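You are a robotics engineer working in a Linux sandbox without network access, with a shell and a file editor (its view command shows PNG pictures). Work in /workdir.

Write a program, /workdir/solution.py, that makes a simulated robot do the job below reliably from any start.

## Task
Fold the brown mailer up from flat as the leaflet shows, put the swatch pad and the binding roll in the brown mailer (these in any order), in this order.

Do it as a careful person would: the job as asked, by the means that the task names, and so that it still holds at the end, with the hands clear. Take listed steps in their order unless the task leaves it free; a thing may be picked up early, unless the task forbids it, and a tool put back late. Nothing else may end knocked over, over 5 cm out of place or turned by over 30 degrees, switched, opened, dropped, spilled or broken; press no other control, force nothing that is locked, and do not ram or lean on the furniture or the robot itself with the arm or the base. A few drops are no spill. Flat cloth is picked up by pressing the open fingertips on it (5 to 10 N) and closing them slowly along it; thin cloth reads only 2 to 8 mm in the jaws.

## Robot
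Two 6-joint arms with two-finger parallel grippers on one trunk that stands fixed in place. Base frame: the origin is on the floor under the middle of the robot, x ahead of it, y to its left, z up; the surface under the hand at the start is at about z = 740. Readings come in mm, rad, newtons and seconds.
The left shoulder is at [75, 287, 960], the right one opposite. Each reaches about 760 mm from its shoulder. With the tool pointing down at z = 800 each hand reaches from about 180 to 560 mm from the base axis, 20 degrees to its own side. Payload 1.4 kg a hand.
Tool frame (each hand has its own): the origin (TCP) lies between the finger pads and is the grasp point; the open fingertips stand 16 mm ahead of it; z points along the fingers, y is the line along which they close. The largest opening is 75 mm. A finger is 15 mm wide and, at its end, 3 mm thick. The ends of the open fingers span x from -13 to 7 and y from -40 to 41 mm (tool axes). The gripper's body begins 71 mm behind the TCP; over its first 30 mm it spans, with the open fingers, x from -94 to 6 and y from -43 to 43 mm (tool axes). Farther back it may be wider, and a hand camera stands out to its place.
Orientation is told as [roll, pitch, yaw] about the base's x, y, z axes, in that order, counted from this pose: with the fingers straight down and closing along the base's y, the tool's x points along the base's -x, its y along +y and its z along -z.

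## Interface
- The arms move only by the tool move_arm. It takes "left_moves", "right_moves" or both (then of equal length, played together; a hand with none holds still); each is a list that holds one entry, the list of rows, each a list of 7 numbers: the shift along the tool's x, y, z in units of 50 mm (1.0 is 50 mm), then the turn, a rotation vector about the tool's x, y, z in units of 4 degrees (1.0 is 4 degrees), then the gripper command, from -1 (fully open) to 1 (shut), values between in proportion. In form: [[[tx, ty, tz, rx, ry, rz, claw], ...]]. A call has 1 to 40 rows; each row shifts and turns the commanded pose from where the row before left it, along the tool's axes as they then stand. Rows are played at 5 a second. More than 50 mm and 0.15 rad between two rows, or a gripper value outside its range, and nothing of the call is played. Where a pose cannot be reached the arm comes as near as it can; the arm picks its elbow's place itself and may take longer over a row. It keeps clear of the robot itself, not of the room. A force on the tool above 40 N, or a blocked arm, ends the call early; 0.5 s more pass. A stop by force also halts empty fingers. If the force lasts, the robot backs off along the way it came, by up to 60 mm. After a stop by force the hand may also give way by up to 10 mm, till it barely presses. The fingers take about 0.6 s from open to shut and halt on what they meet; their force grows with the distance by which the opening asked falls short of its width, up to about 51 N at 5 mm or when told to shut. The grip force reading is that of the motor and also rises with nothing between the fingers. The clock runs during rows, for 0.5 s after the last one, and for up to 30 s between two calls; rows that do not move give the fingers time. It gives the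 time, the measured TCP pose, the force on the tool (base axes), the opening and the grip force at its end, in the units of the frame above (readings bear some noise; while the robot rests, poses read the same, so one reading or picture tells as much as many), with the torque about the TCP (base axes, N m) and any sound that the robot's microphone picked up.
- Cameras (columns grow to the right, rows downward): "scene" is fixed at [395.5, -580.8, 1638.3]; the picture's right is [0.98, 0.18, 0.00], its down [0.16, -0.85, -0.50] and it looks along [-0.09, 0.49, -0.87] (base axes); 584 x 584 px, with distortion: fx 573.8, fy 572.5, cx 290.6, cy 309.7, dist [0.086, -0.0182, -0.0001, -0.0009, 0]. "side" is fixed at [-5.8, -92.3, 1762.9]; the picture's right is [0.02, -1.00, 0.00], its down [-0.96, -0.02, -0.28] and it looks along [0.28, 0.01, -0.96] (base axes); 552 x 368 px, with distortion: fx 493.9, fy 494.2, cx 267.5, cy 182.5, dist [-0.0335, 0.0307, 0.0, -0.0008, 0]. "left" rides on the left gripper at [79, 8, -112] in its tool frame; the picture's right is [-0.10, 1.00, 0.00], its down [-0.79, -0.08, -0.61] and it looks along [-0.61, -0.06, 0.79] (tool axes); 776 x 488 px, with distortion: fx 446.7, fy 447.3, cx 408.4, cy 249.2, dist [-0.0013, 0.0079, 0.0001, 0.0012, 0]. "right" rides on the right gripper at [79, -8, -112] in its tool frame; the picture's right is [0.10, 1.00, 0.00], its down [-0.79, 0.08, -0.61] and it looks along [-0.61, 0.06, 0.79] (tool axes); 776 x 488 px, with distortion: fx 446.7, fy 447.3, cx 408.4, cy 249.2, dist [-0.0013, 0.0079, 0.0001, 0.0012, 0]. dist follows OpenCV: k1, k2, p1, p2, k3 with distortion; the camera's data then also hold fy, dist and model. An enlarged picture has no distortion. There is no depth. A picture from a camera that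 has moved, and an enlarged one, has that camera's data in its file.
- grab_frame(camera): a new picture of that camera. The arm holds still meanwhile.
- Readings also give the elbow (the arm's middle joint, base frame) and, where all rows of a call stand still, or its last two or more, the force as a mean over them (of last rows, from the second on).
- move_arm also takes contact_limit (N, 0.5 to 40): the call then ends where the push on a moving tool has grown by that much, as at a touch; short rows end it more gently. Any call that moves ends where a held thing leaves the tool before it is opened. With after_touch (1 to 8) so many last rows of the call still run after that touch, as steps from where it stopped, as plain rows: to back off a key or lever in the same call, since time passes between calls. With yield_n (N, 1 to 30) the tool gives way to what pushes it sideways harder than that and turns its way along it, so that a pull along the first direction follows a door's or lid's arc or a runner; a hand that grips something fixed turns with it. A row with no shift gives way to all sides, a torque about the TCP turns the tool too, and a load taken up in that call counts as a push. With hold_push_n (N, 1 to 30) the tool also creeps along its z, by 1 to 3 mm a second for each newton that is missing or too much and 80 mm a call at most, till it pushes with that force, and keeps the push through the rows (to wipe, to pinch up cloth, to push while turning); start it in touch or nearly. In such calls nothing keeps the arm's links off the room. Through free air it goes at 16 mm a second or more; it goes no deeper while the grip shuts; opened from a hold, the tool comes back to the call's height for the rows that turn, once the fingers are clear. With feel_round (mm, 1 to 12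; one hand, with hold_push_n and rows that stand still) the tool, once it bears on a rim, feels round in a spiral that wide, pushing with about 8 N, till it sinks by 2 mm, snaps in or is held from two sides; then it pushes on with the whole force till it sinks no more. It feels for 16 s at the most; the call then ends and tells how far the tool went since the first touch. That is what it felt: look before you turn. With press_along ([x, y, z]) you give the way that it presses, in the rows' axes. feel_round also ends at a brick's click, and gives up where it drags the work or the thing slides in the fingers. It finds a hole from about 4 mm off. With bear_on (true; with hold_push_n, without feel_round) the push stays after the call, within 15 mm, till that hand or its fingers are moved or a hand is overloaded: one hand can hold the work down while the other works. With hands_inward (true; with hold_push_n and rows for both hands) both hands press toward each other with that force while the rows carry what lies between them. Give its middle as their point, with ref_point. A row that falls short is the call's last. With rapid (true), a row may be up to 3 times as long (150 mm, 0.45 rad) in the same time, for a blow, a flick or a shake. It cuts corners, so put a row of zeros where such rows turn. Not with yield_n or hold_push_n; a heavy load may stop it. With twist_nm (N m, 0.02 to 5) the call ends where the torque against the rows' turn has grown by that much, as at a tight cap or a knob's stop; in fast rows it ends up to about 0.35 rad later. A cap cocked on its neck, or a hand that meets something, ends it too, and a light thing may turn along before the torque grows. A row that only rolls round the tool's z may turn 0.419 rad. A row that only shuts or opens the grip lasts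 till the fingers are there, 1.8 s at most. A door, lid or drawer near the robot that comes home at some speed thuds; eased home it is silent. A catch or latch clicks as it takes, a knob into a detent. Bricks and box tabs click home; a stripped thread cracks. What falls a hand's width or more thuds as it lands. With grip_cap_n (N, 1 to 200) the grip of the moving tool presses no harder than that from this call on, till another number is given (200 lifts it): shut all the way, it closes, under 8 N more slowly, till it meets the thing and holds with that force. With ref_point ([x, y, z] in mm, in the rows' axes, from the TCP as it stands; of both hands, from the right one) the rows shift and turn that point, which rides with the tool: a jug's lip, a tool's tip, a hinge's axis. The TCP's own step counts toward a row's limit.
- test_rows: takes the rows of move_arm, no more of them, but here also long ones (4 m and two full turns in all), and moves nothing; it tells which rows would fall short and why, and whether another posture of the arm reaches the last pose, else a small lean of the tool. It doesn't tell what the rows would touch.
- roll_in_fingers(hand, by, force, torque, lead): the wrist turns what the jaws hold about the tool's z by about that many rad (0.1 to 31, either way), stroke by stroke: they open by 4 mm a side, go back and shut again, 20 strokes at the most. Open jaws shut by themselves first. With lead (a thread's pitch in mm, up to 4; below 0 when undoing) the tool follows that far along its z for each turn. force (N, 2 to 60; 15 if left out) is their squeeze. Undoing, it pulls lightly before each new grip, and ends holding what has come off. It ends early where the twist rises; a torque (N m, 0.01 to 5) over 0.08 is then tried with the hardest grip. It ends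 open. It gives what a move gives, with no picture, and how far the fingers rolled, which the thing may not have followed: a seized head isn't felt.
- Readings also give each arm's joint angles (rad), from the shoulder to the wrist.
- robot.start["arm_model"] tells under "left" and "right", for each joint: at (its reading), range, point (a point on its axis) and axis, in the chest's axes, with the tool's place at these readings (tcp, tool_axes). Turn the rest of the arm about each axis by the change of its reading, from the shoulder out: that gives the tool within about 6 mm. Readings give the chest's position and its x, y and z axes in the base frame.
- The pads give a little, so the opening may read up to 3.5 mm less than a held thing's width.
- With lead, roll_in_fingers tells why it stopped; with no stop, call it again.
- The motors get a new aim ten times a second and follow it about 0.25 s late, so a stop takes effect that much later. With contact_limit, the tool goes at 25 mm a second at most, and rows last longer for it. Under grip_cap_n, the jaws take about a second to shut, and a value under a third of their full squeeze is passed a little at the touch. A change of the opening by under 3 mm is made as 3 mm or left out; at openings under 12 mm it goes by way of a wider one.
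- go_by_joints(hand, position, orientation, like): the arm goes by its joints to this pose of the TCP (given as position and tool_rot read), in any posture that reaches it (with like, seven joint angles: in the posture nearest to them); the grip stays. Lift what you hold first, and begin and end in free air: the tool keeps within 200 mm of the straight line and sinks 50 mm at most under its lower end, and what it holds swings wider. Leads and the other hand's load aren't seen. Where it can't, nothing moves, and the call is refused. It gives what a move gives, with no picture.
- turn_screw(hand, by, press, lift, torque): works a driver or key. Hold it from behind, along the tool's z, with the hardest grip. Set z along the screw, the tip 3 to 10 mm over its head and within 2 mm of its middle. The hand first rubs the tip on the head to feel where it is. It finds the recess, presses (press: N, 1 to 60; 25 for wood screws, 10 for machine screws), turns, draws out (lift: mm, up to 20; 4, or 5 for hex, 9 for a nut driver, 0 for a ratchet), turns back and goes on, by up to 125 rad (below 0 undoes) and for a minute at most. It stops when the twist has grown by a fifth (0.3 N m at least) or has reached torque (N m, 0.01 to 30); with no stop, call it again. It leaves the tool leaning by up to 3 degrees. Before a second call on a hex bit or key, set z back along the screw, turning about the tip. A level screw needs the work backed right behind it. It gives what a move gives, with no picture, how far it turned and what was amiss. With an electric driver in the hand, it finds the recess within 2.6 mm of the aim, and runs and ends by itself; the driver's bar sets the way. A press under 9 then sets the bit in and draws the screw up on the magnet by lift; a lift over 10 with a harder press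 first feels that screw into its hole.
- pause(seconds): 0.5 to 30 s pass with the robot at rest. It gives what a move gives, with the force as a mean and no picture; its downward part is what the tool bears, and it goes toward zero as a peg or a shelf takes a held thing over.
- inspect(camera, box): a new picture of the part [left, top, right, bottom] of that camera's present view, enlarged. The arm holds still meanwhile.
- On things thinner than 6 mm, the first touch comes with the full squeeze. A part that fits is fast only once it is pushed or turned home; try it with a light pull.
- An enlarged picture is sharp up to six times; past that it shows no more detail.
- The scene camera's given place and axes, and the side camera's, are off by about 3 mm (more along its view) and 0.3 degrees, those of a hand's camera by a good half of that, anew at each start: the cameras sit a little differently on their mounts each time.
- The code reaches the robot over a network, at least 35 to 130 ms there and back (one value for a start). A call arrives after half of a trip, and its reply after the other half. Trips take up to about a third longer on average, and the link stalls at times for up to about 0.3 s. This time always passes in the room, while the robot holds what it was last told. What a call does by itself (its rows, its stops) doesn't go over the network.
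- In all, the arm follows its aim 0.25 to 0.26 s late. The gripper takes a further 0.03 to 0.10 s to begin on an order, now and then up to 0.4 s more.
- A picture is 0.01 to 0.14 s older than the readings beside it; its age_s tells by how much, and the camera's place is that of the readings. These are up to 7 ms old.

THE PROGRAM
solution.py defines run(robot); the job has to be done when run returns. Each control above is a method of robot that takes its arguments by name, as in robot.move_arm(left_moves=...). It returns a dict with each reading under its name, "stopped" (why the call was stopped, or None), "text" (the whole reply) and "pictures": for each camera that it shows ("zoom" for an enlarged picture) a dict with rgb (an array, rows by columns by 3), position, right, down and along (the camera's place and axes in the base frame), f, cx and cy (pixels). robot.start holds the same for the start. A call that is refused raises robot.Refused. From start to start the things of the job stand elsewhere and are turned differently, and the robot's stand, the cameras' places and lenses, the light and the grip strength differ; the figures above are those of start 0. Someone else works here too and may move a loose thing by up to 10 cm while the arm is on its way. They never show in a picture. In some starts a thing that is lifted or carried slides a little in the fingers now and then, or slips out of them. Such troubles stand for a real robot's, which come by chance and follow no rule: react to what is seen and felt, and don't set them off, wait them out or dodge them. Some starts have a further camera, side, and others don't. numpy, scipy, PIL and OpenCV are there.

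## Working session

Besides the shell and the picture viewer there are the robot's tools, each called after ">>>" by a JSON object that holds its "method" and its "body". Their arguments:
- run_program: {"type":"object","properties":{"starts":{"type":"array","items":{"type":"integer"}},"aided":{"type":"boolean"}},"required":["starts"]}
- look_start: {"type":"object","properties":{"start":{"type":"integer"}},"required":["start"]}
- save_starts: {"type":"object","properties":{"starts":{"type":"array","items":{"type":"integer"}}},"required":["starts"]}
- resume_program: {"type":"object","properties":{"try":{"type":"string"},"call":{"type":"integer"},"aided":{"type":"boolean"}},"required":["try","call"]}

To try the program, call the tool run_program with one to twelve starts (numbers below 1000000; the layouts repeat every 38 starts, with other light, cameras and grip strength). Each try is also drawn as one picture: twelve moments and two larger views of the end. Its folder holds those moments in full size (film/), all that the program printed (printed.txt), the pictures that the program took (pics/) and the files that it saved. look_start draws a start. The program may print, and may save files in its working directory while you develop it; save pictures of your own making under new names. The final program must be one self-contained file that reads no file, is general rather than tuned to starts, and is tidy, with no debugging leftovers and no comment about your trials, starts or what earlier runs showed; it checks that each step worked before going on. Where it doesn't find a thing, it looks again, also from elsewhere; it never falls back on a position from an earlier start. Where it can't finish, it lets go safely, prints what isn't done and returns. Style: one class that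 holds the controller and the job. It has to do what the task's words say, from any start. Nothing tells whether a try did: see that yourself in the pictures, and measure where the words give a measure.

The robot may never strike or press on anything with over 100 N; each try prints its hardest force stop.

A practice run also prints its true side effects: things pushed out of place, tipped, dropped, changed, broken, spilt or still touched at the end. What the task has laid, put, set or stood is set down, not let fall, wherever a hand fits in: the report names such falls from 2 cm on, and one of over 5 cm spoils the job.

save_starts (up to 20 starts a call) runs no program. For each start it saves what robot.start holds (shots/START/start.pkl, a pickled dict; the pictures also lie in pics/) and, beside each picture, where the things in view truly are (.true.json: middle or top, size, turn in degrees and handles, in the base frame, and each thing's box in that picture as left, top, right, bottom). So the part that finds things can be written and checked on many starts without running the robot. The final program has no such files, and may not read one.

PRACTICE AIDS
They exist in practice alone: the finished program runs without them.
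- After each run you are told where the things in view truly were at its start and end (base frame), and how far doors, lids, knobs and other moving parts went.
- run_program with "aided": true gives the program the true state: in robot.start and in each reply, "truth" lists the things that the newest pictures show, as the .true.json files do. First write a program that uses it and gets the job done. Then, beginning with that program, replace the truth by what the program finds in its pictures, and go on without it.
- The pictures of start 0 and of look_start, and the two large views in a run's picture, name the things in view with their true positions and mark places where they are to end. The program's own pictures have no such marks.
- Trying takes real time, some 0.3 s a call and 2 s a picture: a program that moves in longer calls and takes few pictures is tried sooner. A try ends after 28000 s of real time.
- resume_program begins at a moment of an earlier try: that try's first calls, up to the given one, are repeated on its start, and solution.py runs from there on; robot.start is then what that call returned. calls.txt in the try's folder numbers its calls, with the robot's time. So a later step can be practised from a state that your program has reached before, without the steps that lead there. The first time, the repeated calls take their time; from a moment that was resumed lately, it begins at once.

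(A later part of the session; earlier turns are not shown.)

```bash
cd /workdir; cat src/a3_room.py src/c_see.py; cat g.sh f.sh
```

```text
def cells(xs, ys, z):
    return np.stack(np.broadcast_arrays(xs[:, None], ys, z), -1)


def seek_thing(view, name, centre, far):
    """The pose of the thing that best matches a view within that far, and how well (0 to 1)."""
    ticks = np.arange(-far - 60, far + 61, 2.0)
    plane = cells(centre[0] + ticks, centre[1] + ticks, TABLE + THINGS[name][2])
    colour = sample(view.colour, project(view, plane))
    (red, green, blue), chroma = cv2.split(colour), chroma_of(colour)
    offsets = cells(*[np.arange(-60, 61, 2.0)] * 2, 0)

    def match(mask, *parts):
        template = sum(weight * where / where.sum() for weight, where in parts)
        return cv2.matchTemplate(np.float32(mask), np.float32(template), cv2.TM_CCORR)

    def roll_scores(_):
        radius = np.linalg.norm(offsets, axis=-1)
        return match((red > 1.5 * green) & (red > 1.3 * blue), (-0.3, radius < 11),
                     (1, (radius > 15) & (radius < 27)), (-0.5, (radius > 28) & (radius < 34)))

    def pad_scores(yaw):
        along, across, _ = np.moveaxis(abs(offsets @ spin((0, 0, yaw))), -1, 0)
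        beyond = np.maximum(along - 46.5, across - 26.5)
        band = (beyond < 0) & (along < 17)
        white = match(np.clip((green - 115) / 40, 0, 1) * (abs(chroma) < 0.1), (-0.3, band),
                      (1, (beyond < 0) & (along > 18)), (-0.6, (beyond > 1) & (beyond < 7)))
        return white * np.minimum(match((blue > 1.25 * green) & (green < 95), (4, band)), 1)

    yaws = np.arange(0, 180, 4 if far < 150 else 10) if name == PAD else [0]
    scores = np.array(list(map(pad_scores if name == PAD else roll_scores, yaws)))
    best, row, column = np.unravel_index(scores.argmax(), scores.shape)
    return vec(*plane[row + 30, column + 30, :2], yaws[best]), scores.max()


def filled(corners):
    """Points spread over a convex polygon and along its rim."""
    corners, grid = np.array(corners, float), lattice((330, 10), (330, 10))
    rim = [np.linspace(a, b, int(np.linalg.norm(b - a) / 8) + 1, endpoint=False)
           for a, b in zip(corners, np.roll(corners, -1, 0))]
    return np.pad(np.vstack([grid[inside(corners, grid)], *rim]), ((0, 0), (0, 1)))


def moved(points, pose):
    """The points of something that lies on the table at x, y and yaw, in the base frame."""
    return points @ spin((0, 0, pose[2])).T + (pose[0], pose[1], TABLE)


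def piled(points, heights):
    return np.vstack([points + height * UP for height in heights])


def nearness(area, pose, points, margin):
    """How far each point comes inside this margin round an area of the mailer's frame."""
    local = (points - (pose[0], pose[1], TABLE)) @ spin((0, 0, pose[2]))
    return np.maximum(margin - area.query(local, distance_upper_bound=margin)[0], 0)


@lru_cache
def hand_balls(opening):
    """Balls that enclose a hand: their centres in the tool's frame, and their radii."""
    finger = ((0, -3, 12, 6), (-3, -2.5, -6, 9), (-19, -2.5, -6, 9), (-7, 1, -29, 13),
              (-36, 1, -29, 13), (-12, 5, -56, 18), (-40, 5, -56, 18), (-68, 5, -56, 18))
    balls = np.array([(x, s * (opening / 2 + y), z, r) for x, y, z, r in finger for s in (1, -1)]
                     + [(x, y, -85, 22) for x in (-75, -18) for y in (-22, 22)]
                     + [(-44, 0, -135, 32), (-44, 0, -180, 45), (86, 0, -124, 24)])
    return balls[:, :3], balls[:, 3]


HAND_HULL = np.vstack([np.linspace((x, s * y, z), (far_x, s * far_y, far_z), 6) for s in (1, -1)
                       for x, y, z, far_x, far_y, far_z in ((7, 43, 16, 8, 68, -68),
                                                            (-13, 43, 16, -94, 68, -68),
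                                                            (104, 20, -112, 100, 20, -135))])
PANEL_POINTS = [filled(panel.corners) for panel in PANELS.values()]
FOOTPRINTS = {ROLL: filled([27 * spin((0, 0, angle))[0, :2] for angle in range(0, 360, 30)]),
              PAD: filled([(46.5, 26.5), (46.5, -26.5), (-46.5, -26.5), (-46.5, 26.5)])}

# Areas of the mailer's frame: the flat blank, where the hands sweep no higher than the things,
# where they come near anything taller, and the corners of what has to lie on the table.
BLANK = cKDTree(np.vstack(PANEL_POINTS))
LOW_SWEEP = cKDTree(np.vstack([
    BLANK.data, filled([(55, 275), (55, -275), (-75, -275), (-75, 275)]),
    filled([(-75, 180), (-75, -180), (-135, -170), (-170, -100), (-170, 100), (-135, 170)])]))
HIGH_SWEEP = cKDTree(filled([(58, 180), (58, -180), (38, -312), (-130, -318), (-190, -250),
                             (-190, 250), (-130, 318), (38, 312)]))
PACKING_ROOM = filled([(-90, 100), (-90, -130), (40, -130), (110, -185), (300, -185), (300, 100)])
FOOTING = np.array([(u, v, 0) for u, v in ((-64, 103), (-64, -103), (0, 235), (0, -235), (200, 0))])


def chest_gap(place, turn):
    """How far a hand could still move toward the robot; the chest's upper edge is bevelled."""
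    x, _, z = (place + HAND_HULL @ turn.T).T
    return (x - CHEST_FRONT + 4 * np.maximum(z - CHEST_TOP, 0)).min()


def card_points(pose, angles):
    return np.vstack([points @ turn.T + shift
                      for points, turn, shift in zip(PANEL_POINTS, *placed(pose, angles))])


def map_table(views, known):
    """The table's edges, and the spots on it where something stands besides the known points."""
    def solid(mask):
        mask = cv2.morphologyEx(np.uint8(mask), cv2.MORPH_OPEN, np.ones((3, 3)))
        _, parts, sizes, _ = cv2.connectedComponentsWithStats(mask)
        return (mask > 0) & (sizes[parts, cv2.CC_STAT_AREA] > 50)

    spots = cells(np.arange(60, 860, 5.0), np.arange(-560, 640, 5.0), TABLE)
    seen = bare = 0
    for view in views:
        near = np.linalg.norm(spots - view.position, axis=-1) < 2.6 * (view.position[2] - TABLE)
        table = sample(view.table, project(view, spots)) > 0.5
        seen += near & (table | (sample(view.colour, project(view, spots))[..., 1] > 75))
        bare += near & table
    covered = cKDTree(known).query(spots, distance_upper_bound=15)[0] < 15
    sure = solid((bare > 1) & (bare > 0.6 * seen))
    _, parts = cv2.connectedComponents(np.uint8(sure | covered))
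    edges = ConvexHull(spots[sure & np.isin(parts, parts[covered])][:, :2]).equations
    open_edges = edges[(edges[:, 0] < 0.15) & (edges[:, 1] > -0.15)]
    return edges, spots[solid((bare < 0.2 * seen) & ~covered & (inset(open_edges, spots) > 12))]


def inset(edges, points):
    """How far points lie inside the table's edges."""
    return -(points[..., :2] @ edges[:, :2].T + edges[:, 2]).max(-1)


    # ---- Seeing

    def picture(self, camera):
        return self.robot.grab_frame(camera=camera)['pictures'][camera]

    def shoot(self, hand):
        """The arm's posture, and a picture of the hand's camera placed in the tool's frame."""
        view = view_of(self.picture(hand))
        position, axes = self.mount[hand]
        turn = view.axes.T @ axes
        return (self.posture(hand, view.position - turn @ position, turn, self.push[hand]),
                view._replace(position=position, axes=axes))

    def sight(self, hand, shot, errors=None):
        """The view of a shot, from where the camera truly was."""
        errors = self.errors[hand] if errors is None else errors
        place, turn = self.corrected(hand, shot[0], errors)
        mount = nudged(shot[1], errors[24:])
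        return mount._replace(position=place + turn @ mount.position, axes=mount.axes @ turn.T)

    def within_reach(self, hand, step):
        """The step, drawn lower or toward the hand's shoulder as far as its reach asks."""
        origin, axes, _ = self.frame(hand)
        home = ((self.shoulder(hand) + (150, 0, 0) - origin) @ axes - step.point) * (1, 1, 0)
        for back in np.arange(0, 1, 0.05):
            for height in (step.point[2], min(step.point[2], 130)):
                nearer = step._replace(point=vec(*step.point[:2], height) + back * home)
                if self.room(hand, [nearer]) > 20 and chest_gap(*self.target(hand, nearer)) > -10:
                    return nearer
        raise Trouble(f'the {hand} hand cannot get above the mailer')

    def find_blank(self):
        """The blank's rough pose: from the fixed cameras if they show it, else from the hands."""
        def best_of(pictures):
            return max((seek_mailer(view_of(picture), vec(360, 100, 0), {}, 230, 60)
                        for picture in pictures), key=lambda found: found[1])

        pose, score = best_of(picture for name, picture in self.robot.start['pictures'].items()
                              if name not in HANDS)
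        for v in (260, 120):
            if score > 0.25:
                break
            self.pose = vec(360, 0, 0)
            self.play({hand: self.swing(hand, Step((-60, v, 230), tool(-35))) for hand in HANDS})
            pose, score = best_of(map(self.picture, ('scene', *HANDS)))
        if score < 0.15:
            raise Trouble('the flat mailer is not to be seen')
        return pose

    def survey(self):
        """Views the blank from many postures, to learn its pose and both arms' errors."""
        blank = self.find_blank()
        self.pose = vec(max(blank[0], 380), blank[1], np.clip(blank[2], 5, 15))
        shots = []
        for point, turn in SURVEY:
            step = Step(point, tool(*turn))
            self.play({hand: self.swing(hand, self.within_reach(hand, step)) for hand in HANDS})
            shots += [(hand, self.shoot(hand)) for hand in HANDS]
        fits = [align(seek_camera(self.sight(hand, shot), blank), blank, {}, (3, 15), (0, 0), {},
                      (20, 12, 6, 3)) for hand, shot in shots]
        blank = self.calibrate(blank, shots, [fit.edges for fit in fits])
        edges = [find_edges(self.sight(hand, shot), blank, {}, 5) for hand, shot in shots]
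        self.pose = self.calibrate(blank, shots, edges)
        return [self.sight(hand, shot) for hand, shot in shots]

    def calibrate(self, blank, shots, edges):
        """Fits both arms' errors and the blank's pose to the edges found in the shots."""
        used = [(hand, shot, found) for (hand, shot), found in zip(shots, edges)
                if len(found.chosen) > 50]
        if min(sum(hand == each for each, _, _ in used) for hand in HANDS) < 5:
            raise Trouble('the hands do not see enough of the blank')
        doubt = np.r_[20, 20, 3, ARM_ERRORS, ARM_ERRORS]

        def unpack(x):
            return blank + (x * doubt)[:3], dict(zip(HANDS, np.split((x * doubt)[3:], 2)))

        def misses(x):
            pose, errors = unpack(x)
            return 0.3 * np.concatenate([x] + [
                misfit(self.sight(hand, shot, errors[hand]), pose, {}, found)
                for hand, shot, found in used])

        start = np.r_[0, 0, 0, self.errors['left'], self.errors['right']] / doubt
        result = least_squares(misses, start, loss='soft_l1', f_scale=0.3, max_nfev=15)
        if np.median(abs(result.fun[len(doubt):])) > 0.3 * 2.5:
            raise Trouble('the pictures of the blank do not agree')
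        pose, self.errors = unpack(result.x)
        for hand in HANDS:
            self.aim[hand] = self.true_pose(hand)
        return pose

    def look(self, hand, *creases, locate=True, far=0):
        """Brings these creases' angles, and the mailer's pose, up to date from a new picture."""
        view = self.sight(hand, self.shoot(hand))
        fit = read_mailer(view, self.pose, self.angles, creases)
        agreed = agreement(*fit[:3])
        if locate and agreed < 0.6:
            pose = seek_mailer(view, self.pose, self.angles, max(far, 30), 30)[0]
            other = read_mailer(view, pose, self.angles, creases)
            if agreement(*other[:3]) > max(agreed + 0.2, 0.7):
                fit = other
            if not far and np.linalg.norm(fit.pose - self.pose) > 15:
                raise Trouble('the mailer has moved')
        self.angles.update({crease: fit.angles[crease] for crease in creases})
        if locate and len(fit.edges.chosen) > 25:
            self.pose = fit.pose
            self.angles.update({wall: fit.angles[wall] for wall in ('front', 'back')
                                if fit.angle_doubt.get(wall, 9) < 1.5})
        return fit

#!/bin/bash
W=${W:-110} ./f.sh $1 | grep -v "saw" | grep -vE "\] (160,64|128,82|101,89|86,85|93,75|107,68|119,58|145,62|150,66|122,74|104,77|86,76|lift4|lift12|lift22|lift31|leg|probe|over1|slid:)"
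#!/bin/bash
# f.sh run_dir_glob [pattern]
cat runs/$1*/notes.txt | grep -E "${2:-.}" | sed -E 's/ e\([^)]*\)//; s/leg \[[^]]*\] \[[^]]*\]/leg/' | cut -c1-${W:-110}
```

```bash
cd /workdir; W=150 ./f.sh 114_start11 | grep -v saw | head -120
```

```text
== stage 0 at 0.0
survey [295.1 265.8  -3.9] gauge [10.3 -3.8 -0.7] cpu 29
== stage 1 at 63.1
[63] pose [295.1 265.8  -3.9] 97.4 goal [417.  205.   10.5] 1.9: r(132,391,130) F(1,-1,0) g75/0   
[63] plan 233 [12, (0, 0, 21), array([348. , -88.2, 120. ])]: r(132,391,130) F(1,-1,0) g75/0   
[76] at: r(143,255,8) F(0,0,1) g75/0   
[78] grip: r(142,254,8) F(0,-1,2) g52/24   
[83] over: r(76,348,48) F(2,-2,-1) g52/24   
[85] down: r(73,348,17) F(-1,-1,28) g52/25   
[91] drag [417.  205.   10.5] [(array([-35. , 132. ,   3.8]), -26), (array([-35., 132.,   5.]), -26)]: r(83,359,102) F(2,-2,0) g64/0   
[111] slid: l(-40,141,5) F(-4,4,10) g0/35  M[-27  15  -4] H(-5,-2,7) 
[112] slid: l(-37,138,6) F(-3,5,8) g0/35  M[-24  12  -5] 
[114] slid: l(-35,137,6) F(-3,6,12) g0/36  M[-23  11  -5] 
[119] look27 n162 a0.97 : l(-66,203,149) F(1,0,0) g0/35   
[119] pose [394.2 214.1   5.7] 6.4 goal [417.  205.   10.5] 0.5: l(-66,203,149) F(1,0,0) g0/35   
[119] drag [417.  205.   10.5] [(array([-35. , 132. ,   3.8]), -26), (array([-35., 132.,   5.]), -26)]: l(-66,203,149) F(1,0,0) g0/35   
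[142] slid: l(-40,138,5) F(-3,4,12) g0/35  M[-10   5  -2] 
[144] slid: l(-38,135,5) F(-4,5,11) g0/35  M[-7  2 -1] 
[145] slid: l(-38,136,5) F(-4,5,10) g0/35  M[-7  2 -1] H(0,0,8) 
[149] look28 n177 a0.98 : l(-69,215,147) F(-1,-1,0) g0/36   
[149] pose [411.3 206.9   9. ] 2.0 goal [417.  205.   10.5] 0.5: l(-69,215,147) F(-1,-1,0) g0/36   
[149] plan 330 [0, (0, 0, 21), array([322. , -92.2,   0. ])]: l(-69,215,147) F(-1,-1,0) g0/36   
[163] at: r(-108,275,8) F(0,0,0) g74/0   
[166] grip: r(-108,274,8) F(1,0,0) g52/25   
[171] over: r(-135,282,48) F(0,0,-1) g52/24   
[173] down: r(-137,282,16) F(4,-1,24) g52/26   
== stage 2 at 178.1
[183] look31 n69 a0.94 : l(-86,65,88) F(1,0,1) g75/0   
[186] down 2 [-53.3  67.4   4.6]: l(-91,67,6) F(-4,0,23) g75/0   
[188] probe2.5 [-55.5  69.6   4.4]: l(-85,70,5) F(-2,-2,27) g59/0   
[191] probe1.3 [-55.6  69.7   4.3]: l(-85,70,5) F(-1,-2,27) g59/0   
[193] probe0.1 [-57.3  69.9   4. ]: l(-87,70,4) F(1,-1,25) g60/3  M[-2 -2  0] 
[196] probe-1.1 [-54.   69.3   4. ]: l(-89,69,4) F(-3,-1,27) g70/18  M[-2 -2  0] 
[198] probe-2.3 [-53.2  67.9   4.7]: l(-88,68,3) F(-2,0,26) g70/18  M[-2 -2  0] 
[200] roll5 [-55.9  68.9   4.6]: l(-91,69,8) F(-5,0,30) g70/20 front=8 M[-2 -2  0] 
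[201] roll12 [-58.6  69.1   4.3]: l(-92,69,12) F(-7,-1,32) g69/16 front=18 M[-2 -2  0] 
[203] roll19 [-59.8  68.3   6.1]: l(-92,68,18) F(-6,0,34) g68/15 front=26 M[-2 -2  0] 
[205] roll26 [-59.5  67.3   8.4]: l(-89,67,24) F(-7,-2,30) g67/10 front=35 M[-2 -2  0] 
[206] roll33 [-59.8  66.6  10.1]: l(-87,66,29) F(-5,-1,32) g66/8 front=43 M[-2 -2  0] 
[212] TROUBLE a move ended early (stopped in row 2 (left hand): the force on the tool passed its limit at 40 N (the readings are from after the stop);
[217] look32 n245 a0.97 front:19/20: l(-81,222,143) F(1,1,1) g75/0   
[220] look33 n97 a0.95 : l(85,111,86) F(-3,1,0) g75/0   
[224] down 2 [ 51.  113.4   5.3]: l(88,113,7) F(-2,1,28) g75/0   
[226] probe2.5 [ 51.1 114.5   5.8]: l(81,114,7) F(-1,-1,29) g60/0   
[228] probe1.3 [ 51.1 115.3   5.8]: l(81,115,6) F(0,-1,28) g59/0   
[231] probe0.1 [ 51.5 115.3   6. ]: l(82,115,6) F(-4,0,28) g60/6   
[233] probe-1.1 [ 53.6 115.1   5.9]: l(85,115,5) F(0,0,30) g63/14   
[236] probe-2.3 [ 59.  114.9   5.6]: l(89,114,5) F(-1,-1,30) g60/1   
[237] roll5 [ 57.9 113.9   3.9]: l(83,114,6) F(1,0,29) g50/0   
[244] look34 n99 a0.93 back:0/0: l(68,115,89) F(1,0,-1) g75/0   
[244] RETRY back: l(68,115,89) F(1,0,-1) g75/0   
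[247] look35 n108 a0.95 : l(84,109,85) F(-3,1,0) g75/0   
[250] down 3 [ 51.2 114.5   5.4]: l(89,114,7) F(0,0,26) g75/0   
[252] probe2.5 [ 50.4 116.8   5.3]: l(80,116,6) F(-1,0,30) g60/0   
[255] probe1.3 [ 50.9 117.2   5.8]: l(81,117,6) F(-1,-1,30) g60/0   
[258] probe0.1 [ 51.5 117.    5.8]: l(81,117,6) F(-4,0,30) g59/6   
[260] probe-1.1 [ 53.3 116.7   5.6]: l(85,116,5) F(0,-1,30) g62/13   
[262] probe-2.3 [ 64.3 116.1   4.6]: l(94,116,5) F(-1,-2,30) g60/2   
[264] roll5 [ 64.  114.7   3.4]: l(89,114,6) F(2,-1,27) g50/0   
[271] TROUBLE the mailer has moved: l(67,111,89) F(2,0,-1) g75/0  M[-22   0   1] 
[278] look37 n212 a0.96 back:0/-0: l(-44,220,151) F(0,0,0) g75/0   
[278] RETRY back: l(-44,220,151) F(0,0,0) g75/0   
[284] look38 n92 a0.95 : l(83,114,89) F(-2,0,1) g75/0   
[287] down 3 [ 47.7 115.7   6. ]: l(85,116,7) F(0,0,22) g75/0   
[290] probe2.6 [ 47.7 116.5   6. ]: l(77,117,6) F(0,0,26) g59/0   
[292] probe1.4 [ 48.  117.3   6.1]: l(78,118,6) F(-5,1,27) g60/8   
[295] probe0.2 [ 47.6 117.2   6.6]: l(81,117,6) F(1,-1,26) g67/19   
[296] roll7 [ 44.7 117.4   3. ]: l(70,118,5) F(0,0,30) g51/0   
[304] look39 n106 a0.94 back:-0/0: l(68,114,92) F(0,-1,-1) g75/0   
[304] RETRY back: l(68,114,92) F(0,-1,-1) g75/0   
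[306] look40 n94 a0.95 : l(82,113,88) F(-3,1,0) g75/0   
[309] down 2 [ 47.4 115.1   6. ]: l(85,115,7) F(1,1,22) g75/0   
[312] probe2.5 [ 47.  117.3   5.8]: l(76,117,6) F(0,0,28) g59/0   
[314] probe1.3 [ 47.6 116.9   6.3]: l(78,117,6) F(-4,1,24) g60/4   
[317] probe0.1 [ 47.5 116.8   5.9]: l(81,117,5) F(0,-1,27) g67/18   
[319] probe-1.1 [ 47.7 116.9   6. ]: l(81,117,5) F(1,-1,29) g67/19   
[321] roll6 [ 46.7 116.4   5.1]: l(80,116,8) F(4,1,26) g67/20 back=9  
[322] roll13 [ 46.3 117.3   3. ]: l(79,117,10) F(6,3,27) g66/17 back=18  
[324] roll21 [ 45.6 118.7   2.4]: l(76,119,13) F(6,4,30) g66/12 Lbe=6 back=26  UP3 
[326] roll28 [ 46.5 119.4   3. ]: l(75,120,18) F(3,1,36) g64/12 Lo=2 back=36  UP4 
[327] roll35 [ 46.6 118.8   4. ]: l(72,119,22) F(0,3,33) g63/10 Lbe=7 back=44  UP4 
[334] look41 n70 a0.93 back:14/15: l(75,117,92) F(0,0,-2) g75/0 Lo=0 Lbe=1 back=15  
== stage 3 at 338.8
[352] hold: r(-27,50,-1) F(3,-3,7) g0/31   
[352] look42 n154 a0.96 : l(-67,220,153) F(0,1,0) g75/0   
[359] under: l(227,103,45) F(4,2,-1) g75/0   H(1,3,8) 
[364] lift: l(-21,91,116) F(2,0,0) g75/0 Lw=4 back=112 lid=7 M[-5  2  3] H(-1,1,10) 
[373] look43 n0 a0.42 back:60/58: l(145,152,130) F(-1,0,2) g75/0 Lw=2 back=58 lid=1 M[-5  2  3] H(0,1,9) 
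== stage 4 at 373.4
[387] over136: l(31,63,38) F(3,0,2) g0/36 back=133 M[-6  2  3] H(0,2,10) 
[388] over142: l(28,62,36) F(3,-1,5) g0/35 Lbe=-3 back=136 Rbe=-3 M[-6  2  3] H(0,2,9) 
[389] over146: l(25,62,33) F(5,-1,9) g0/35 Lbe=-11 back=140 Rbe=-11 M[-6  1  3] H(-1,1,10) 
[391] over149: l(23,62,32) F(6,0,12) g0/35 Lbe=-19 back=144 Rbe=-19 lid=-0 M[-6  1  3] H(-1,2,8) 
[392] over149: l(23,62,31) F(6,0,11) g0/35 Lbe=-20 Rbe=-20 M[-6  1  3] H(0,2,9) 
[417] look44 n44 a0.45 back:92/85: l(13,211,152) F(2,1,0) g0/35 Lbe=-10 back=85 Rbe=-10 M[-5  2  2] H(0,1,10) 
== stage 5 at 426.1
[436] hold: l(21,44,7) F(1,-1,15) g50/0  M[-1  1  2] 
[437] look45 n92 a0.93 front:19/20: r(-76,220,150) F(0,0,0) g0/31   
EXC TypeError 'NoneType' object is not subscriptable ['raise_front:1665', 'bend:1013', 'raise_front_wall:1164', 'land:835', 'drawn_back:119']
[442] end: l(23,42,7) F(1,-2,16) g50/0   
[442] end: r(-134,79,99) F(2,-2,0) g0/31   
```

View /workdir/runs/114_start0/film.png

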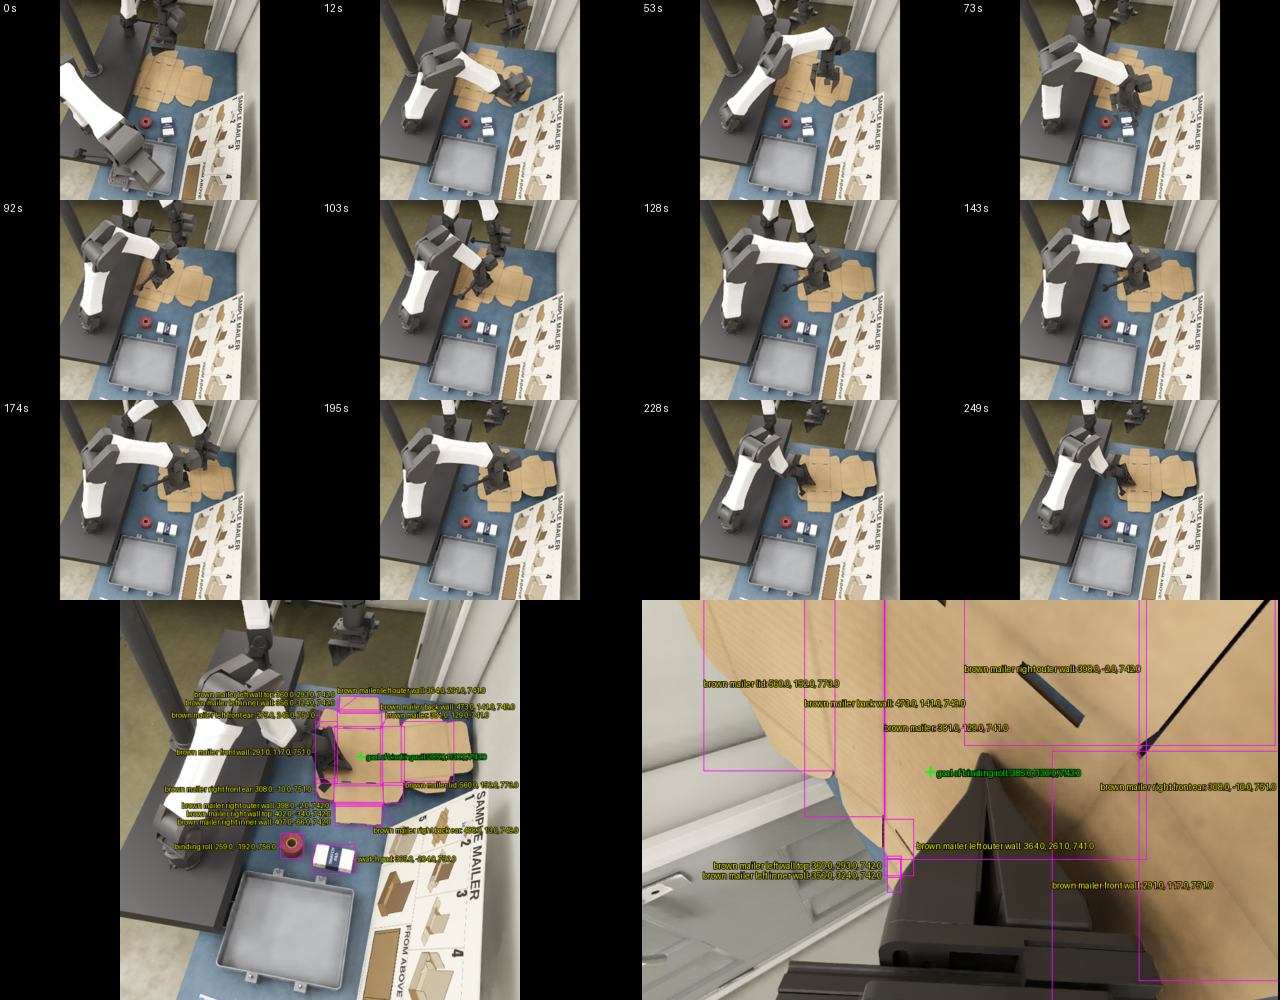

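```bash
cd /workdir; W=260 ./f.sh 114_start0 | grep -v saw | tail -32; ls runs/114_start0 runs/114_start0/film; grep -n "stopped" runs/114_start0/calls.txt | head
```

```text
[167] down 2 [ 50.3 114.6   7.4]: l(88,115,9) F(2,-1,28) g75/0   
[169] probe2.5 [ 50.3 115.2   7.7]: l(80,115,8) F(2,-2,30) g59/0   
[172] probe1.3 [ 50.6 115.5   7.8]: l(81,116,8) F(-2,-3,32) g60/4   
[174] probe0.1 [ 47.5 115.2   7.7]: l(83,115,8) F(2,-2,30) g71/18   
[176] probe-1.1 [ 48.4 114.5   7.7]: l(84,115,7) F(2,-2,30) g71/20   
[178] roll6 [ 52.6 113.5   6.1]: l(87,113,10) F(5,-1,29) g70/17 back=10  
[179] roll13 [ 54.9 114.    8.1]: l(88,114,17) F(2,1,35) g70/14 back=20 Lbe=4  
[181] roll21 [ 55.6 113.8   9. ]: l(87,114,22) F(3,-2,33) g69/13 back=29  
[183] roll28 [ 57.  113.5  11. ]: l(86,114,28) F(3,-1,30) g66/10 back=38  
[184] roll35 [ 58.1 112.9  13.4]: l(83,113,33) F(3,0,29) g64/8 back=47  
[191] look31 n71 a0.96 back:15/16: l(64,113,90) F(1,0,-2) g74/0 back=16 Lbe=1  
== stage 3 at 194.7
[207] hold: r(-20,53,7) F(-4,0,14) g0/40   
[207] look32 n155 a0.96 : l(-69,220,149) F(2,0,0) g74/0   
[212] TROUBLE a move ended early (stopped in row 11 (left hand): the force on the tool passed its limit at 40 N (the readings are from after the stop); the commanded pose is now the measured one): l(192,157,130) F(-1,-1,-1) g74/0   
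[216] look33 n158 a0.96 back:15/16: l(-70,220,150) F(1,1,1) g74/0   
[216] RETRY back: l(-70,220,150) F(1,1,1) g74/0   
[218] look34 n160 a0.96 : l(-70,219,150) F(0,0,0) g74/0   
[222] TROUBLE a move ended early (stopped in row 11 (left hand): the force on the tool passed its limit at 40 N (the readings are from after the stop); the commanded pose is now the measured one): l(193,158,129) F(-1,-1,0) g74/0   
[227] look35 n157 a0.95 back:15/16: l(-68,219,149) F(2,1,0) g74/0   
[227] RETRY back: l(-68,219,149) F(2,1,0) g74/0   
[228] look36 n155 a0.96 : l(-69,219,150) F(1,-1,-1) g74/0   
[233] TROUBLE a move ended early (stopped in row 11 (left hand): the force on the tool passed its limit at 40 N (the readings are from after the stop); the commanded pose is now the measured one): l(189,153,134) F(-3,1,-1) g74/0   
[237] look37 n159 a0.96 back:15/16: l(-66,215,149) F(3,0,1) g74/0   
[237] RETRY back: l(-66,215,149) F(3,0,1) g74/0   
[240] look38 n156 a0.96 : l(-67,216,148) F(-1,0,0) g74/0   
[244] TROUBLE a move ended early (stopped in row 11 (left hand): the force on the tool passed its limit at 40 N (the readings are from after the stop); the commanded pose is now the measured one): l(189,151,136) F(-1,1,1) g74/0   
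[249] look39 n157 a0.96 back:15/16: l(-67,219,149) F(2,0,1) g74/0   
[249] RETRY back: l(-67,219,149) F(2,0,1) g74/0   
EXC Trouble the crease of the back panel does not stay folded ['lift_back:1657', 'bend:1021']
[249] end: l(-67,219,149) F(2,0,1) g74/0   
[249] end: r(-20,50,6) F(2,0,13) g0/39   
runs/114_start0:
calls.txt
film
film.png
log.pkl
notes.txt
pics
printed.txt
solution.py
states.pkl

runs/114_start0/film:
00_0s.png
01_12s.png
02_53s.png
03_73s.png
04_92s.png
05_103s.png
06_128s.png
07_143s.png
08_174s.png
09_195s.png
10_228s.png
11_249s.png
```

```bash
cd /workdir; W=150 ./f.sh 114_start20 | grep -v saw | head -90
```

```text
== stage 0 at 0.0
survey [435.  243.9  17.9] gauge [  8.9 -16.   -1.9] cpu 30
== stage 1 at 64.5
[64] pose [435.  243.9  17.9] 7.9 goal [417.  205.   10.5] 1.6: r(-157,370,130) F(-3,1,0) g75/0   
[64] plan 28 [0, (-45, 0, 21), array([ 438. , -126.1,   60. ])]: r(-157,370,130) F(-3,1,0) g75/0   
[76] at: r(-96,264,10) F(0,0,0) g75/0   
[79] grip: r(-96,264,9) F(-1,1,1) g53/21   
[84] over: r(-124,343,53) F(2,-6,4) g53/21   
[87] down: r(-129,343,29) F(-1,-9,34) g54/28   
[94] down: r(-98,263,9) F(-1,1,3) g52/21   
[98] TROUBLE something is in the way: r(-97,263,83) F(3,-1,0) g64/0   
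[110] plan 28 [0, (-45, 0, 21), array([ 426. , -124.1,    0. ])]: r(-201,282,169) F(2,0,1) g75/0   
[116] at: r(-95,265,10) F(0,1,0) g75/0   
[119] grip: r(-95,265,8) F(0,0,1) g53/21   
[122] over: r(-121,344,51) F(-1,-2,0) g53/21   
[125] down: r(-133,340,25) F(-2,-3,25) g52/27   
[129] drag [417.  205.   10.5] [(array([-35. , 132. ,   3.8]), -26), (array([-35. , 132. ,   6.2]), -26)]: r(-125,344,107) F(0,0,-1) g67/0   
[147] slid: l(-31,139,7) F(2,3,13) g0/37  M[6 8 1] H(4,5,5) 
[148] slid: l(-31,137,6) F(1,5,15) g0/37  M[4 6 1] H(3,3,10) 
[150] slid: l(-33,135,7) F(1,7,13) g0/37  M[2 3 0] H(1,1,10) 
[154] look30 n165 a0.81 : l(-72,218,150) F(0,1,-1) g0/36   
[154] pose [419.5 207.8  10.8] 0.5 goal [417.  205.   10.5] 0.5: l(-72,218,150) F(0,1,-1) g0/36   
== stage 2 at 153.5
[161] look31 n43 a0.88 : l(-86,60,87) F(-2,1,1) g75/0  M[-1 -4  0] 
[164] down 2 [-51.   66.5   6.2]: l(-88,67,8) F(-2,0,26) g75/0  M[-1 -4  0] 
[166] probe2.5 [-52.   67.4   6. ]: l(-82,68,7) F(-1,-1,28) g59/0  M[-1 -4  0] 
[169] probe1.3 [-53.   67.8   5.6]: l(-82,68,6) F(-1,0,29) g58/0  M[-2 -5  0] 
[172] probe0.1 [-54.   67.6   5.8]: l(-84,68,6) F(1,1,27) g61/7  M[-2 -5  0] 
[174] probe-1.1 [-53.3  68.2   5. ]: l(-89,68,5) F(-2,-2,30) g71/16  M[-2 -5  0] 
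[177] probe-2.3 [-53.3  68.6   5.2]: l(-89,69,4) F(-3,-2,31) g71/16  M[-2 -5  0] 
[178] roll5 [-54.5  66.7   5.5]: l(-89,67,9) F(-7,-3,31) g70/19 front=9 M[-2 -5  0] 
[179] roll12 [-55.8  65.8   6.1]: l(-90,66,14) F(-7,-3,32) g70/16 front=18 M[-2 -5  0] 
[181] roll19 [-56.4  65.    7.5]: l(-89,65,19) F(-7,-4,33) g69/11 front=26 M[-2 -5  0] 
[182] roll26 [-57.5  64.5   9.1]: l(-87,64,24) F(-5,-3,28) g67/10 front=35 M[-2 -5  0] 
[184] roll33 [-59.5  63.5  10.7]: l(-86,63,29) F(-4,-3,32) g65/8 front=43 M[-2 -5  0] 
[194] look32 n202 a0.85 front:20/20: l(-69,225,150) F(0,1,1) g75/0 front=20  
[198] look33 n66 a0.91 : l(83,112,87) F(-3,0,1) g75/0   
[201] down 2 [ 50.5 115.4   9.3]: l(88,115,11) F(0,1,29) g75/0   
[203] probe2.5 [ 49.6 116.7   8.5]: l(79,117,9) F(-1,-2,30) g59/0   
[206] probe1.3 [ 50.6 116.7   9.1]: l(80,117,9) F(-1,-1,31) g59/0   
[208] probe0.1 [ 51.5 116.4   8.9]: l(83,116,9) F(-2,-1,30) g63/4   
[211] probe-1.1 [ 50.9 116.7   9.5]: l(84,117,9) F(0,-2,30) g66/16  M[-9  3 -4] 
[213] probe-2.3 [ 53.  116.8   9.5]: l(86,117,8) F(0,-1,30) g65/16  M[-7  3 -4] 
[215] roll5 [ 52.7 115.9   6.8]: l(85,116,10) F(4,1,30) g65/19 back=9 M[-7  3 -4] 
[216] roll13 [ 54.3 117.    7.9]: l(79,117,13) F(2,-1,31) g52/0 back=1 M[-7  3 -4] 
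[224] look34 n80 a0.77 back:0/0: l(63,114,91) F(3,-1,-1) g75/0   
[224] RETRY back: l(63,114,91) F(3,-1,-1) g75/0   
[226] look35 n65 a0.91 : l(83,111,87) F(-4,1,0) g75/0   
[228] down 3 [ 50.4 116.1   9.2]: l(88,116,11) F(-1,-1,30) g74/0   
[231] probe2.9 [ 50.4 117.6   8.9]: l(80,118,10) F(-1,-3,30) g59/0   
[233] probe1.7 [ 50.2 117.6   9. ]: l(80,117,9) F(1,-2,29) g60/0   
[236] probe0.5 [ 52.  117.4   9.3]: l(82,117,10) F(0,-2,30) g59/2   
[238] probe-0.7 [ 55.9 117.4   9.4]: l(86,117,9) F(-4,-1,29) g61/8   
[241] probe-1.9 [ 58.6 117.5   9.4]: l(88,118,9) F(1,-2,29) g59/0   
[242] roll5 [ 59.8 116.6   7.9]: l(85,117,10) F(2,0,30) g50/0   
[249] look36 n83 a0.76 back:-0/0: l(67,114,92) F(2,1,-2) g74/0   
[249] RETRY back: l(67,114,92) F(2,1,-2) g74/0   
[252] look37 n68 a0.92 : l(83,112,87) F(-4,1,0) g74/0   
[255] down 2 [ 49.7 115.2   8.5]: l(87,115,10) F(-1,-1,30) g74/0   
[257] probe2.5 [ 50.2 116.4   9.2]: l(80,116,10) F(0,-1,30) g59/0   
[260] probe1.3 [ 49.9 116.4   9. ]: l(80,116,9) F(-1,-2,30) g59/0   
[262] probe0.1 [ 53.7 115.9   9.6]: l(84,116,10) F(-4,-2,29) g60/6   
[265] probe-1.1 [ 49.6 116.1   9.2]: l(84,116,9) F(0,-3,30) g68/16   
[268] probe-2.3 [ 51.1 115.6   9.3]: l(85,116,8) F(1,-1,30) g67/16  M[-1  0 -1] 
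[269] roll5 [ 51.7 114.8   7. ]: l(85,115,10) F(4,0,30) g67/17 back=9 M[-1  1 -1] 
[271] roll13 [ 52.  115.3   7.4]: l(84,115,15) F(3,0,30) g66/15 back=18 Lbe=2 M[-1  0 -1] 
[272] roll20 [ 52.8 116.9   8.4]: l(83,117,20) F(3,-1,36) g65/10 back=28 M[-1  0 -1] 
[274] roll28 [ 60.  114.7  10.4]: l(85,115,25) F(5,1,23) g58/8 back=35 M[-1  1 -1] 
[275] roll35 [ 64.5 113.1  12.7]: l(83,114,27) F(4,1,21) g46/0 back=9 M[-5 -1 -1] 
[283] look38 n79 a0.82 back:9/10: l(75,115,92) F(1,0,-1) g74/0   
[283] RETRY back: l(75,115,92) F(1,0,-1) g74/0   
[285] look39 n65 a0.75 : l(74,112,92) F(-1,1,0) g74/0   
[288] down 9 [ 51.1 115.9   9.7]: l(88,116,16) F(-1,0,29) g74/0   
[291] probe9.2 [ 49.4 117.1   8.9]: l(80,117,14) F(-1,0,30) g61/0   
[294] probe8.0 [ 51.7 117.2   9.5]: l(81,117,13) F(-1,-2,30) g58/0   
[296] probe6.8 [ 50.1 116.9   9.2]: l(84,117,14) F(0,-1,30) g68/10   
[299] probe5.6 [ 50.7 117.4   9.1]: l(84,117,13) F(0,-1,29) g67/14  M[-3  1 -2] 
[301] probe4.4 [ 50.6 117.1   9.2]: l(84,117,12) F(1,0,29) g68/14  M[-3  1 -2] 
[303] roll11 [ 51.6 116.3   7.4]: l(84,116,14) F(4,1,31) g67/12 back=16 M[-3  1 -2] 
[304] roll17 [ 51.5 117.4   8.2]: l(83,117,18) F(3,1,33) g66/12 back=24 M[-3  2 -2] 
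[306] roll23 [ 53.1 117.2   8.6]: l(82,117,22) F(4,0,29) g64/10 back=31 M[-3  1 -2] 
[308] roll29 [ 55.4 117.7   9.6]: l(82,118,25) F(1,1,33) g62/8 back=38 M[-3  1 -2] 
[310] roll35 [ 64.2 112.2  13.2]: l(83,113,28) F(4,2,20) g48/0 back=11  UP5 
[317] look40 n71 a0.84 back:11/12: l(74,116,92) F(2,-1,-2) g74/0   
== stage 3 at 321.3
[334] hold: r(-22,50,2) F(2,-3,9) g0/41   
[335] look41 n154 a0.74 : l(-71,220,150) F(0,1,0) g74/0   H(1,2,8) 
[341] under: l(226,101,42) F(2,1,-1) g74/0   H(1,3,10) 
[347] lift: l(-23,90,115) F(1,-1,0) g75/1 back=112 Lw=4 lid=7 M[-6  2  3] H(0,1,11) 
[356] look42 n0 a0.57 back:60/58: l(144,150,129) F(-3,-3,2) g74/0 back=58 Lw=2 lid=1 M[-6  2  3] H(0,1,10) 
```

```bash
cd /workdir; cat smoke.py; cat t67.py; cat runs/114_start0/printed.txt | tail -20; sed -n 100,125p runs/114_start0/calls.txt
```

```text
"""smoke.py run stage: runs solution.py against a kinematic fake from that checkpoint; prints the call to resume from"""
import sys,pickle,glob,os,runpy,numpy as np,cv2
from scipy.spatial.transform import Rotation
R=sys.argv[1].split('_');d=os.path.abspath(glob.glob(f'runs/{int(R[0]):03d}_'+('start'+R[1] if R[1:] else '*'))[0]);S=pickle.load(open(d+'/states.pkl','rb'))[int(sys.argv[2])]
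pics=pickle.load(open('shots/25/start.pkl','rb'))['pictures'];FD=np.diag([-1.,1,-1])
class Fake:
    class Refused(Exception): pass
    def __init__(s):
        s.P={h:(p,(S['order'][h]['v'] if isinstance(S['order'][h],dict) else S['order'][h])[1]) for h,p in zip(('left','right'),S['_pos'])};s.g=dict(S['opening']);s.t=S['_clock'];s.start=s.rep()
        if s.t==0: s.start=pickle.load(open('/workdir/shots/25/start.pkl','rb'))
    def rep(s):
        r={'stopped':None,'clock':s.t,'text':'','pictures':{}}
        for h in s.P: r.update({h+'_position':s.P[h][0],h+'_tool_rot':Rotation.from_matrix(s.P[h][1]@FD).as_euler('xyz'),h+'_grip_width':max(s.g[h],9),h+'_finger_force':10,h+'_wrist_force':(0,0,0),h+'_moment':(0,0,0)})
        return r
    def move_arm(s,**k):
        for h in s.P:
            for r in k.get(h+'_moves',[[]])[0]:
                r=np.array(r);assert np.linalg.norm(r[:3])<=1 and np.linalg.norm(r[3:6])*4<=8.59
                p,R=s.P[h];s.P[h]=p+R@r[:3]*50,R@cv2.Rodrigues(np.radians(r[3:6]*4))[0];s.g[h]=(1-r[6])*37.5
        s.t+=.7+.2*max(len(v[0]) for n,v in k.items() if 'moves' in n);return s.rep()
    def pause(s,seconds): s.t+=seconds;return s.rep()
    def grab_frame(s,camera):
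        p=dict(pics[camera if camera in pics else 'scene'])
        if camera in s.P: m=S['mount'][camera];x,R=s.P[camera];A=m[1]@R.T;p.update(position=x+R@m[0],right=A[0],down=A[1],along=A[2])
        return {'pictures':{camera:p},'text':'','stopped':None,'clock':s.t}
os.makedirs('/tmp/smoke',exist_ok=True);os.chdir('/tmp/smoke');open('notes.txt','w').close()
f=Fake();runpy.run_path('/workdir/solution.py')['run'](f);t=open('notes.txt').read()
print(t[t.index('EXC'):][:400] if 'EXC' in t else f'ok {f.t-S["_clock"]:.0f} s, {len(t)} chars')
print('resume',os.path.basename(d),[l.split()[:2] for l in open(d+'/calls.txt') if abs(float(l.split()[1])-S['_clock'])<.7])
import sys;A=sys.argv;sys.argv=['x']
exec(open('dry.py').read().split("if __name__")[0].replace("exec(src)","exec(src.replace('if room < 0 or too_near > 30:','if 0:'))"))
for pose,tray in eval(A[1]):
    j=Dry(30,pose)
    for h in HANDS: j.travel(h,j.within_reach(h,Step((20,170,190),tool(-75,0,10))))
    j.rec=[]
    for st in j.stages()[2:12]: st()
    w={}
    for (a,b,c),v in check(j,tray,lim=dict(ik=12,slab=0,hands=12,card=-99,board=15,tray=10,wall=10,door=20)).items():
        k=(a.replace('<bend','').replace('follow<',''),b,c);w[k]=min(w.get(k,v),v)
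    print(pose,tray,'; '.join(f'{a} {b} {c} {v[0]:.0f} {v[1]}' for (a,b,c),v in w.items()))
100 177.5 s move_arm
101 179.2 s move_arm
102 180.9 s move_arm
103 182.6 s move_arm
104 184.3 s move_arm
105 188.8 s pause
106 191.3 s move_arm
107 191.3 s grab_frame
108 194.7 s move_arm
109 197.9 s move_arm
110 199.3 s move_arm
111 200.1 s move_arm
112 200.8 s move_arm
113 201.6 s move_arm
114 202.3 s move_arm
115 203.1 s move_arm
116 203.9 s move_arm
117 204.6 s move_arm
118 205.4 s move_arm
119 206.6 s move_arm
120 207.3 s move_arm
121 207.4 s grab_frame
122 210.3 s move_arm
123 211.7 s move_arm
124 212.9 s move_arm
125 213.8 s move_arm
```

View /workdir/start0/pics/000_side.png

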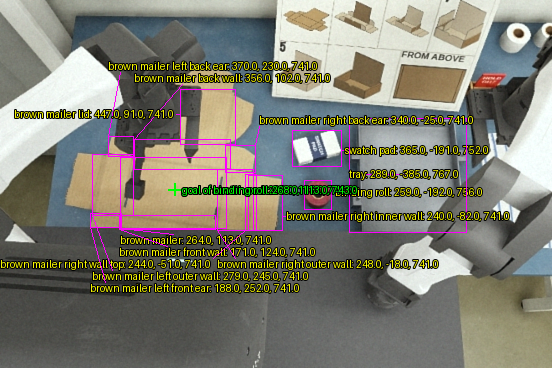

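```bash
cd /workdir; cat dry.py; python3 t67.py "[((381,129,8),(289,-385))]"; grep -n "" runs/114_start0/notes.txt | sed -n 1,60p | cut -c1-150 | grep -E "pose|survey|drag"
```

```text
import sys,pickle,inspect
src=''.join(open('src/'+f).read() for f in('a_head.py','a2_eye.py','a3_room.py','b_arm.py','c_see.py','d_job.py','e_pack.py'));exec(src)
import geo
np.set_printoptions(precision=0,suppress=True,linewidth=200)
SHORT={'front':'F','back':'B','lid':'lid','tuck':'tk'}
for s in HANDS:
    for n,k in(('outer','O'),('top','T'),('inner','I'),('front ear','fe'),('back ear','be'),('wing','w')): SHORT[f'{s} {n}']=s[0].upper()+k
def frames():
    f=sys._getframe(1)
    while f: yield type('F',(),{'function':f.f_code.co_name});f=f.f_back
class Fake:
    def __init__(s,start):
        s.start=start;s.P={h:(vec(*start[h+'_position']),Rotation.from_euler('xyz',start[h+'_tool_rot']).as_matrix()@FINGERS_DOWN) for h in HANDS};s.g={h:75 for h in HANDS};s.t=0
    def rep(s):
        r={'stopped':None,'clock':s.t,'text':''}
        for h in HANDS: r.update({h+'_position':s.P[h][0],h+'_tool_rot':Rotation.from_matrix(s.P[h][1]@FINGERS_DOWN).as_euler('xyz'),h+'_grip_width':max(s.g[h],9),h+'_finger_force':10,h+'_wrist_force':(0,0,0)})
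        return r
    def move_arm(s,**k):
        for h in HANDS:
            for r in k.get(h+'_moves',[[]])[0]:
                assert np.linalg.norm(r[:3])<=1 and np.linalg.norm(r[3:6])*4<=8.59
                p,R=s.P[h];s.P[h]=p+R@r[:3]*50,R@spin(vec(*r[3:6])*4);s.g[h]=(1-r[6])*37.5
        s.t+=.7+.2*max(len(v[0]) for n,v in k.items() if 'moves' in n);return s.rep()
    def pause(s,seconds): s.t+=seconds;return s.rep()
class Dry(MailerJob):
    def __init__(s,k,pose):
        super().__init__(Fake(pickle.load(open(f'shots/{k}/start.pkl','rb'))));s.pose=vec(*pose);s.rec=[];s.free=False
    def true_pose(s,h): return s.aim[h] if h in s.aim else super().true_pose(h)
    def look(s,hand,*a,**k):
        s.rec[-1]['look']=hand
    def find_things(s,*a): pass
    def clear_way(s,*a): pass
    def press_side(s,*a): super().press_side(*a);s.clicks+=2
    def hold(s,*a,**k): s.free=False;super().hold(*a,**k)
    def bend(s,hand,c,least,action,*d):
        action(hand,*d)
    def swing(s,h,st):
        s.free=True;r=super().swing(h,st);s.free=False;return r
    def row(s,h,*a):
        r=super().row(h,*a);fn=[f.function for f in frames() if f.function not in('row','swing','straight','move','travel','<listcomp>','<dictcomp>','<lambda>','<module>')][:2] or ['-']
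        s.rec.append(dict(h=h,P={x:s.aim[x] for x in HANDS},g=dict(s.opening),an=dict(s.angles),free=s.free,fn=fn[0]+'<'+fn[-1],pose=s.pose.copy()));return r
def spheres(j,h,P,g):
    q,m=j.inverse(h,*P);_,_,pts,ax=j.forward(h,q);S=geo.spheres_c(g);J4,el=pts[3],pts[2]
    return np.vstack([P[0]+S[:,:3]@P[1].T,pts[4]+25*ax[4],J4,(2*J4+el)/3,(J4+2*el)/3,el]),np.r_[S[:,3],geo.ARM_R],m
def check(j,tray=None,verbose=True,lim=dict(ik=12,slab=15,hands=15,card=12,board=20,tray=10,wall=20)):
    worst={}
    for r in j.rec:
        h=r['h'];C,rr,m=spheres(j,h,r['P'][h],r['g'][h]);o='left' if h=='right' else 'right';C2,r2,_=spheres(j,o,r['P'][o],r['g'][o])
        box=lambda lo,hi:(np.linalg.norm(np.maximum(np.maximum(vec(*lo)-C,C-vec(*hi)),0),axis=1)-rr).min()
        v=dict(ik=m,slab=(lambda H:np.maximum(H[:,0]-CHEST_FRONT,H[:,2]-CHEST_TOP).min())(r['P'][h][0]+HAND_HULL@r['P'][h][1].T),hands=(np.linalg.norm(C[:,None]-C2,axis=2)-rr[:,None]-r2).min())
        if r['free']:
            L=(C-(r['pose'][0],r['pose'][1],740))@spin((0,0,r['pose'][2]));t,_=geo.tree({SHORT[k]:a for k,a in r['an'].items()});v['card']=min((t.query(L)[0]-rr).min(),(L[:,2]-rr).min())
        if tray is not None:
            d=np.stack([((tray[0]+195+.5*(C[:,2]-740))-C[:,0])*.894,C[:,1]-tray[1]-340,C[:,2]-1010],1);v['board']=(np.where((d>0).any(1),np.linalg.norm(np.maximum(d,0),axis=1),d.max(1))-rr).min()
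            v['tray']=box((tray[0]-140,tray[1]-135,740),(tray[0]+125,tray[1]+118,795));v['wall']=(tray[0]+411-C[:,0]-rr).min();v['door']=(tray[1]+925-C[:,1]-rr).min()
        for k,x in v.items():
            if x<lim.get(k,20): key=(r['fn'],h[0],k);worst[key]=min(worst.get(key,(99,'')),(x,str(((r['P'][h][0]+16*r['P'][h][1][:,2]-(r['pose'][0],r['pose'][1],740))@spin((0,0,r['pose'][2]))).round().astype(int).tolist()).replace(' ','')+'FM'[not r['free']]))
    return worst
if __name__=='__main__':
    for pose in eval(sys.argv[1]):
        j=Dry(30,pose)
        try:
            for h in HANDS: j.travel(h,j.within_reach(h,Step((20,170,190),tool(-75,0,10))))
            j.rec=[]
            for st in j.stages()[2:12]: st()
        except Trouble as e: print(e,j.rec[-1]['fn'])
        print(pose,round(j.robot.t),'; '.join(f'{a} {b} {c} {v[0]:.0f} {v[1]}' for (a,b,c),v in check(j).items()))
2:survey [263.9 109.1  -7.3] gauge [ 0.3 -4.1 -0.5] cpu 28
10:[60] pose [263.9 109.1  -7.3] 139.4 goal [389. 125.   8.] 6.1: r(186,379,171) e(0,0,1) F(-2,1,-1) g75/0   
18:[88] drag [389. 125.   8.] [(array([ 35. , 132. ,   3.8]), -26), (array([ 35. , 132. ,   3.8]), -26)]: r(134,306,104) e(0,1,-2) F(0,-1,-1) g65/0   
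23:[113] pose [385.4 125.    6.9] 5.8 goal [389. 125.   8.] 4.7: l(-70,217,148) e(1,-1,-2) F(1,0,-1) g0/38   Traceback (most recent call last):
  File "/workdir/t67.py", line 7, in <module>
    for st in j.stages()[2:12]: st()
                                ~~^^
  File "<string>", line 1665, in raise_front
  File "<string>", line 36, in bend
  File "<string>", line 1164, in raise_front_wall
  File "<string>", line 835, in land
  File "<string>", line 119, in drawn_back
TypeError: 'NoneType' object is not subscriptable
```

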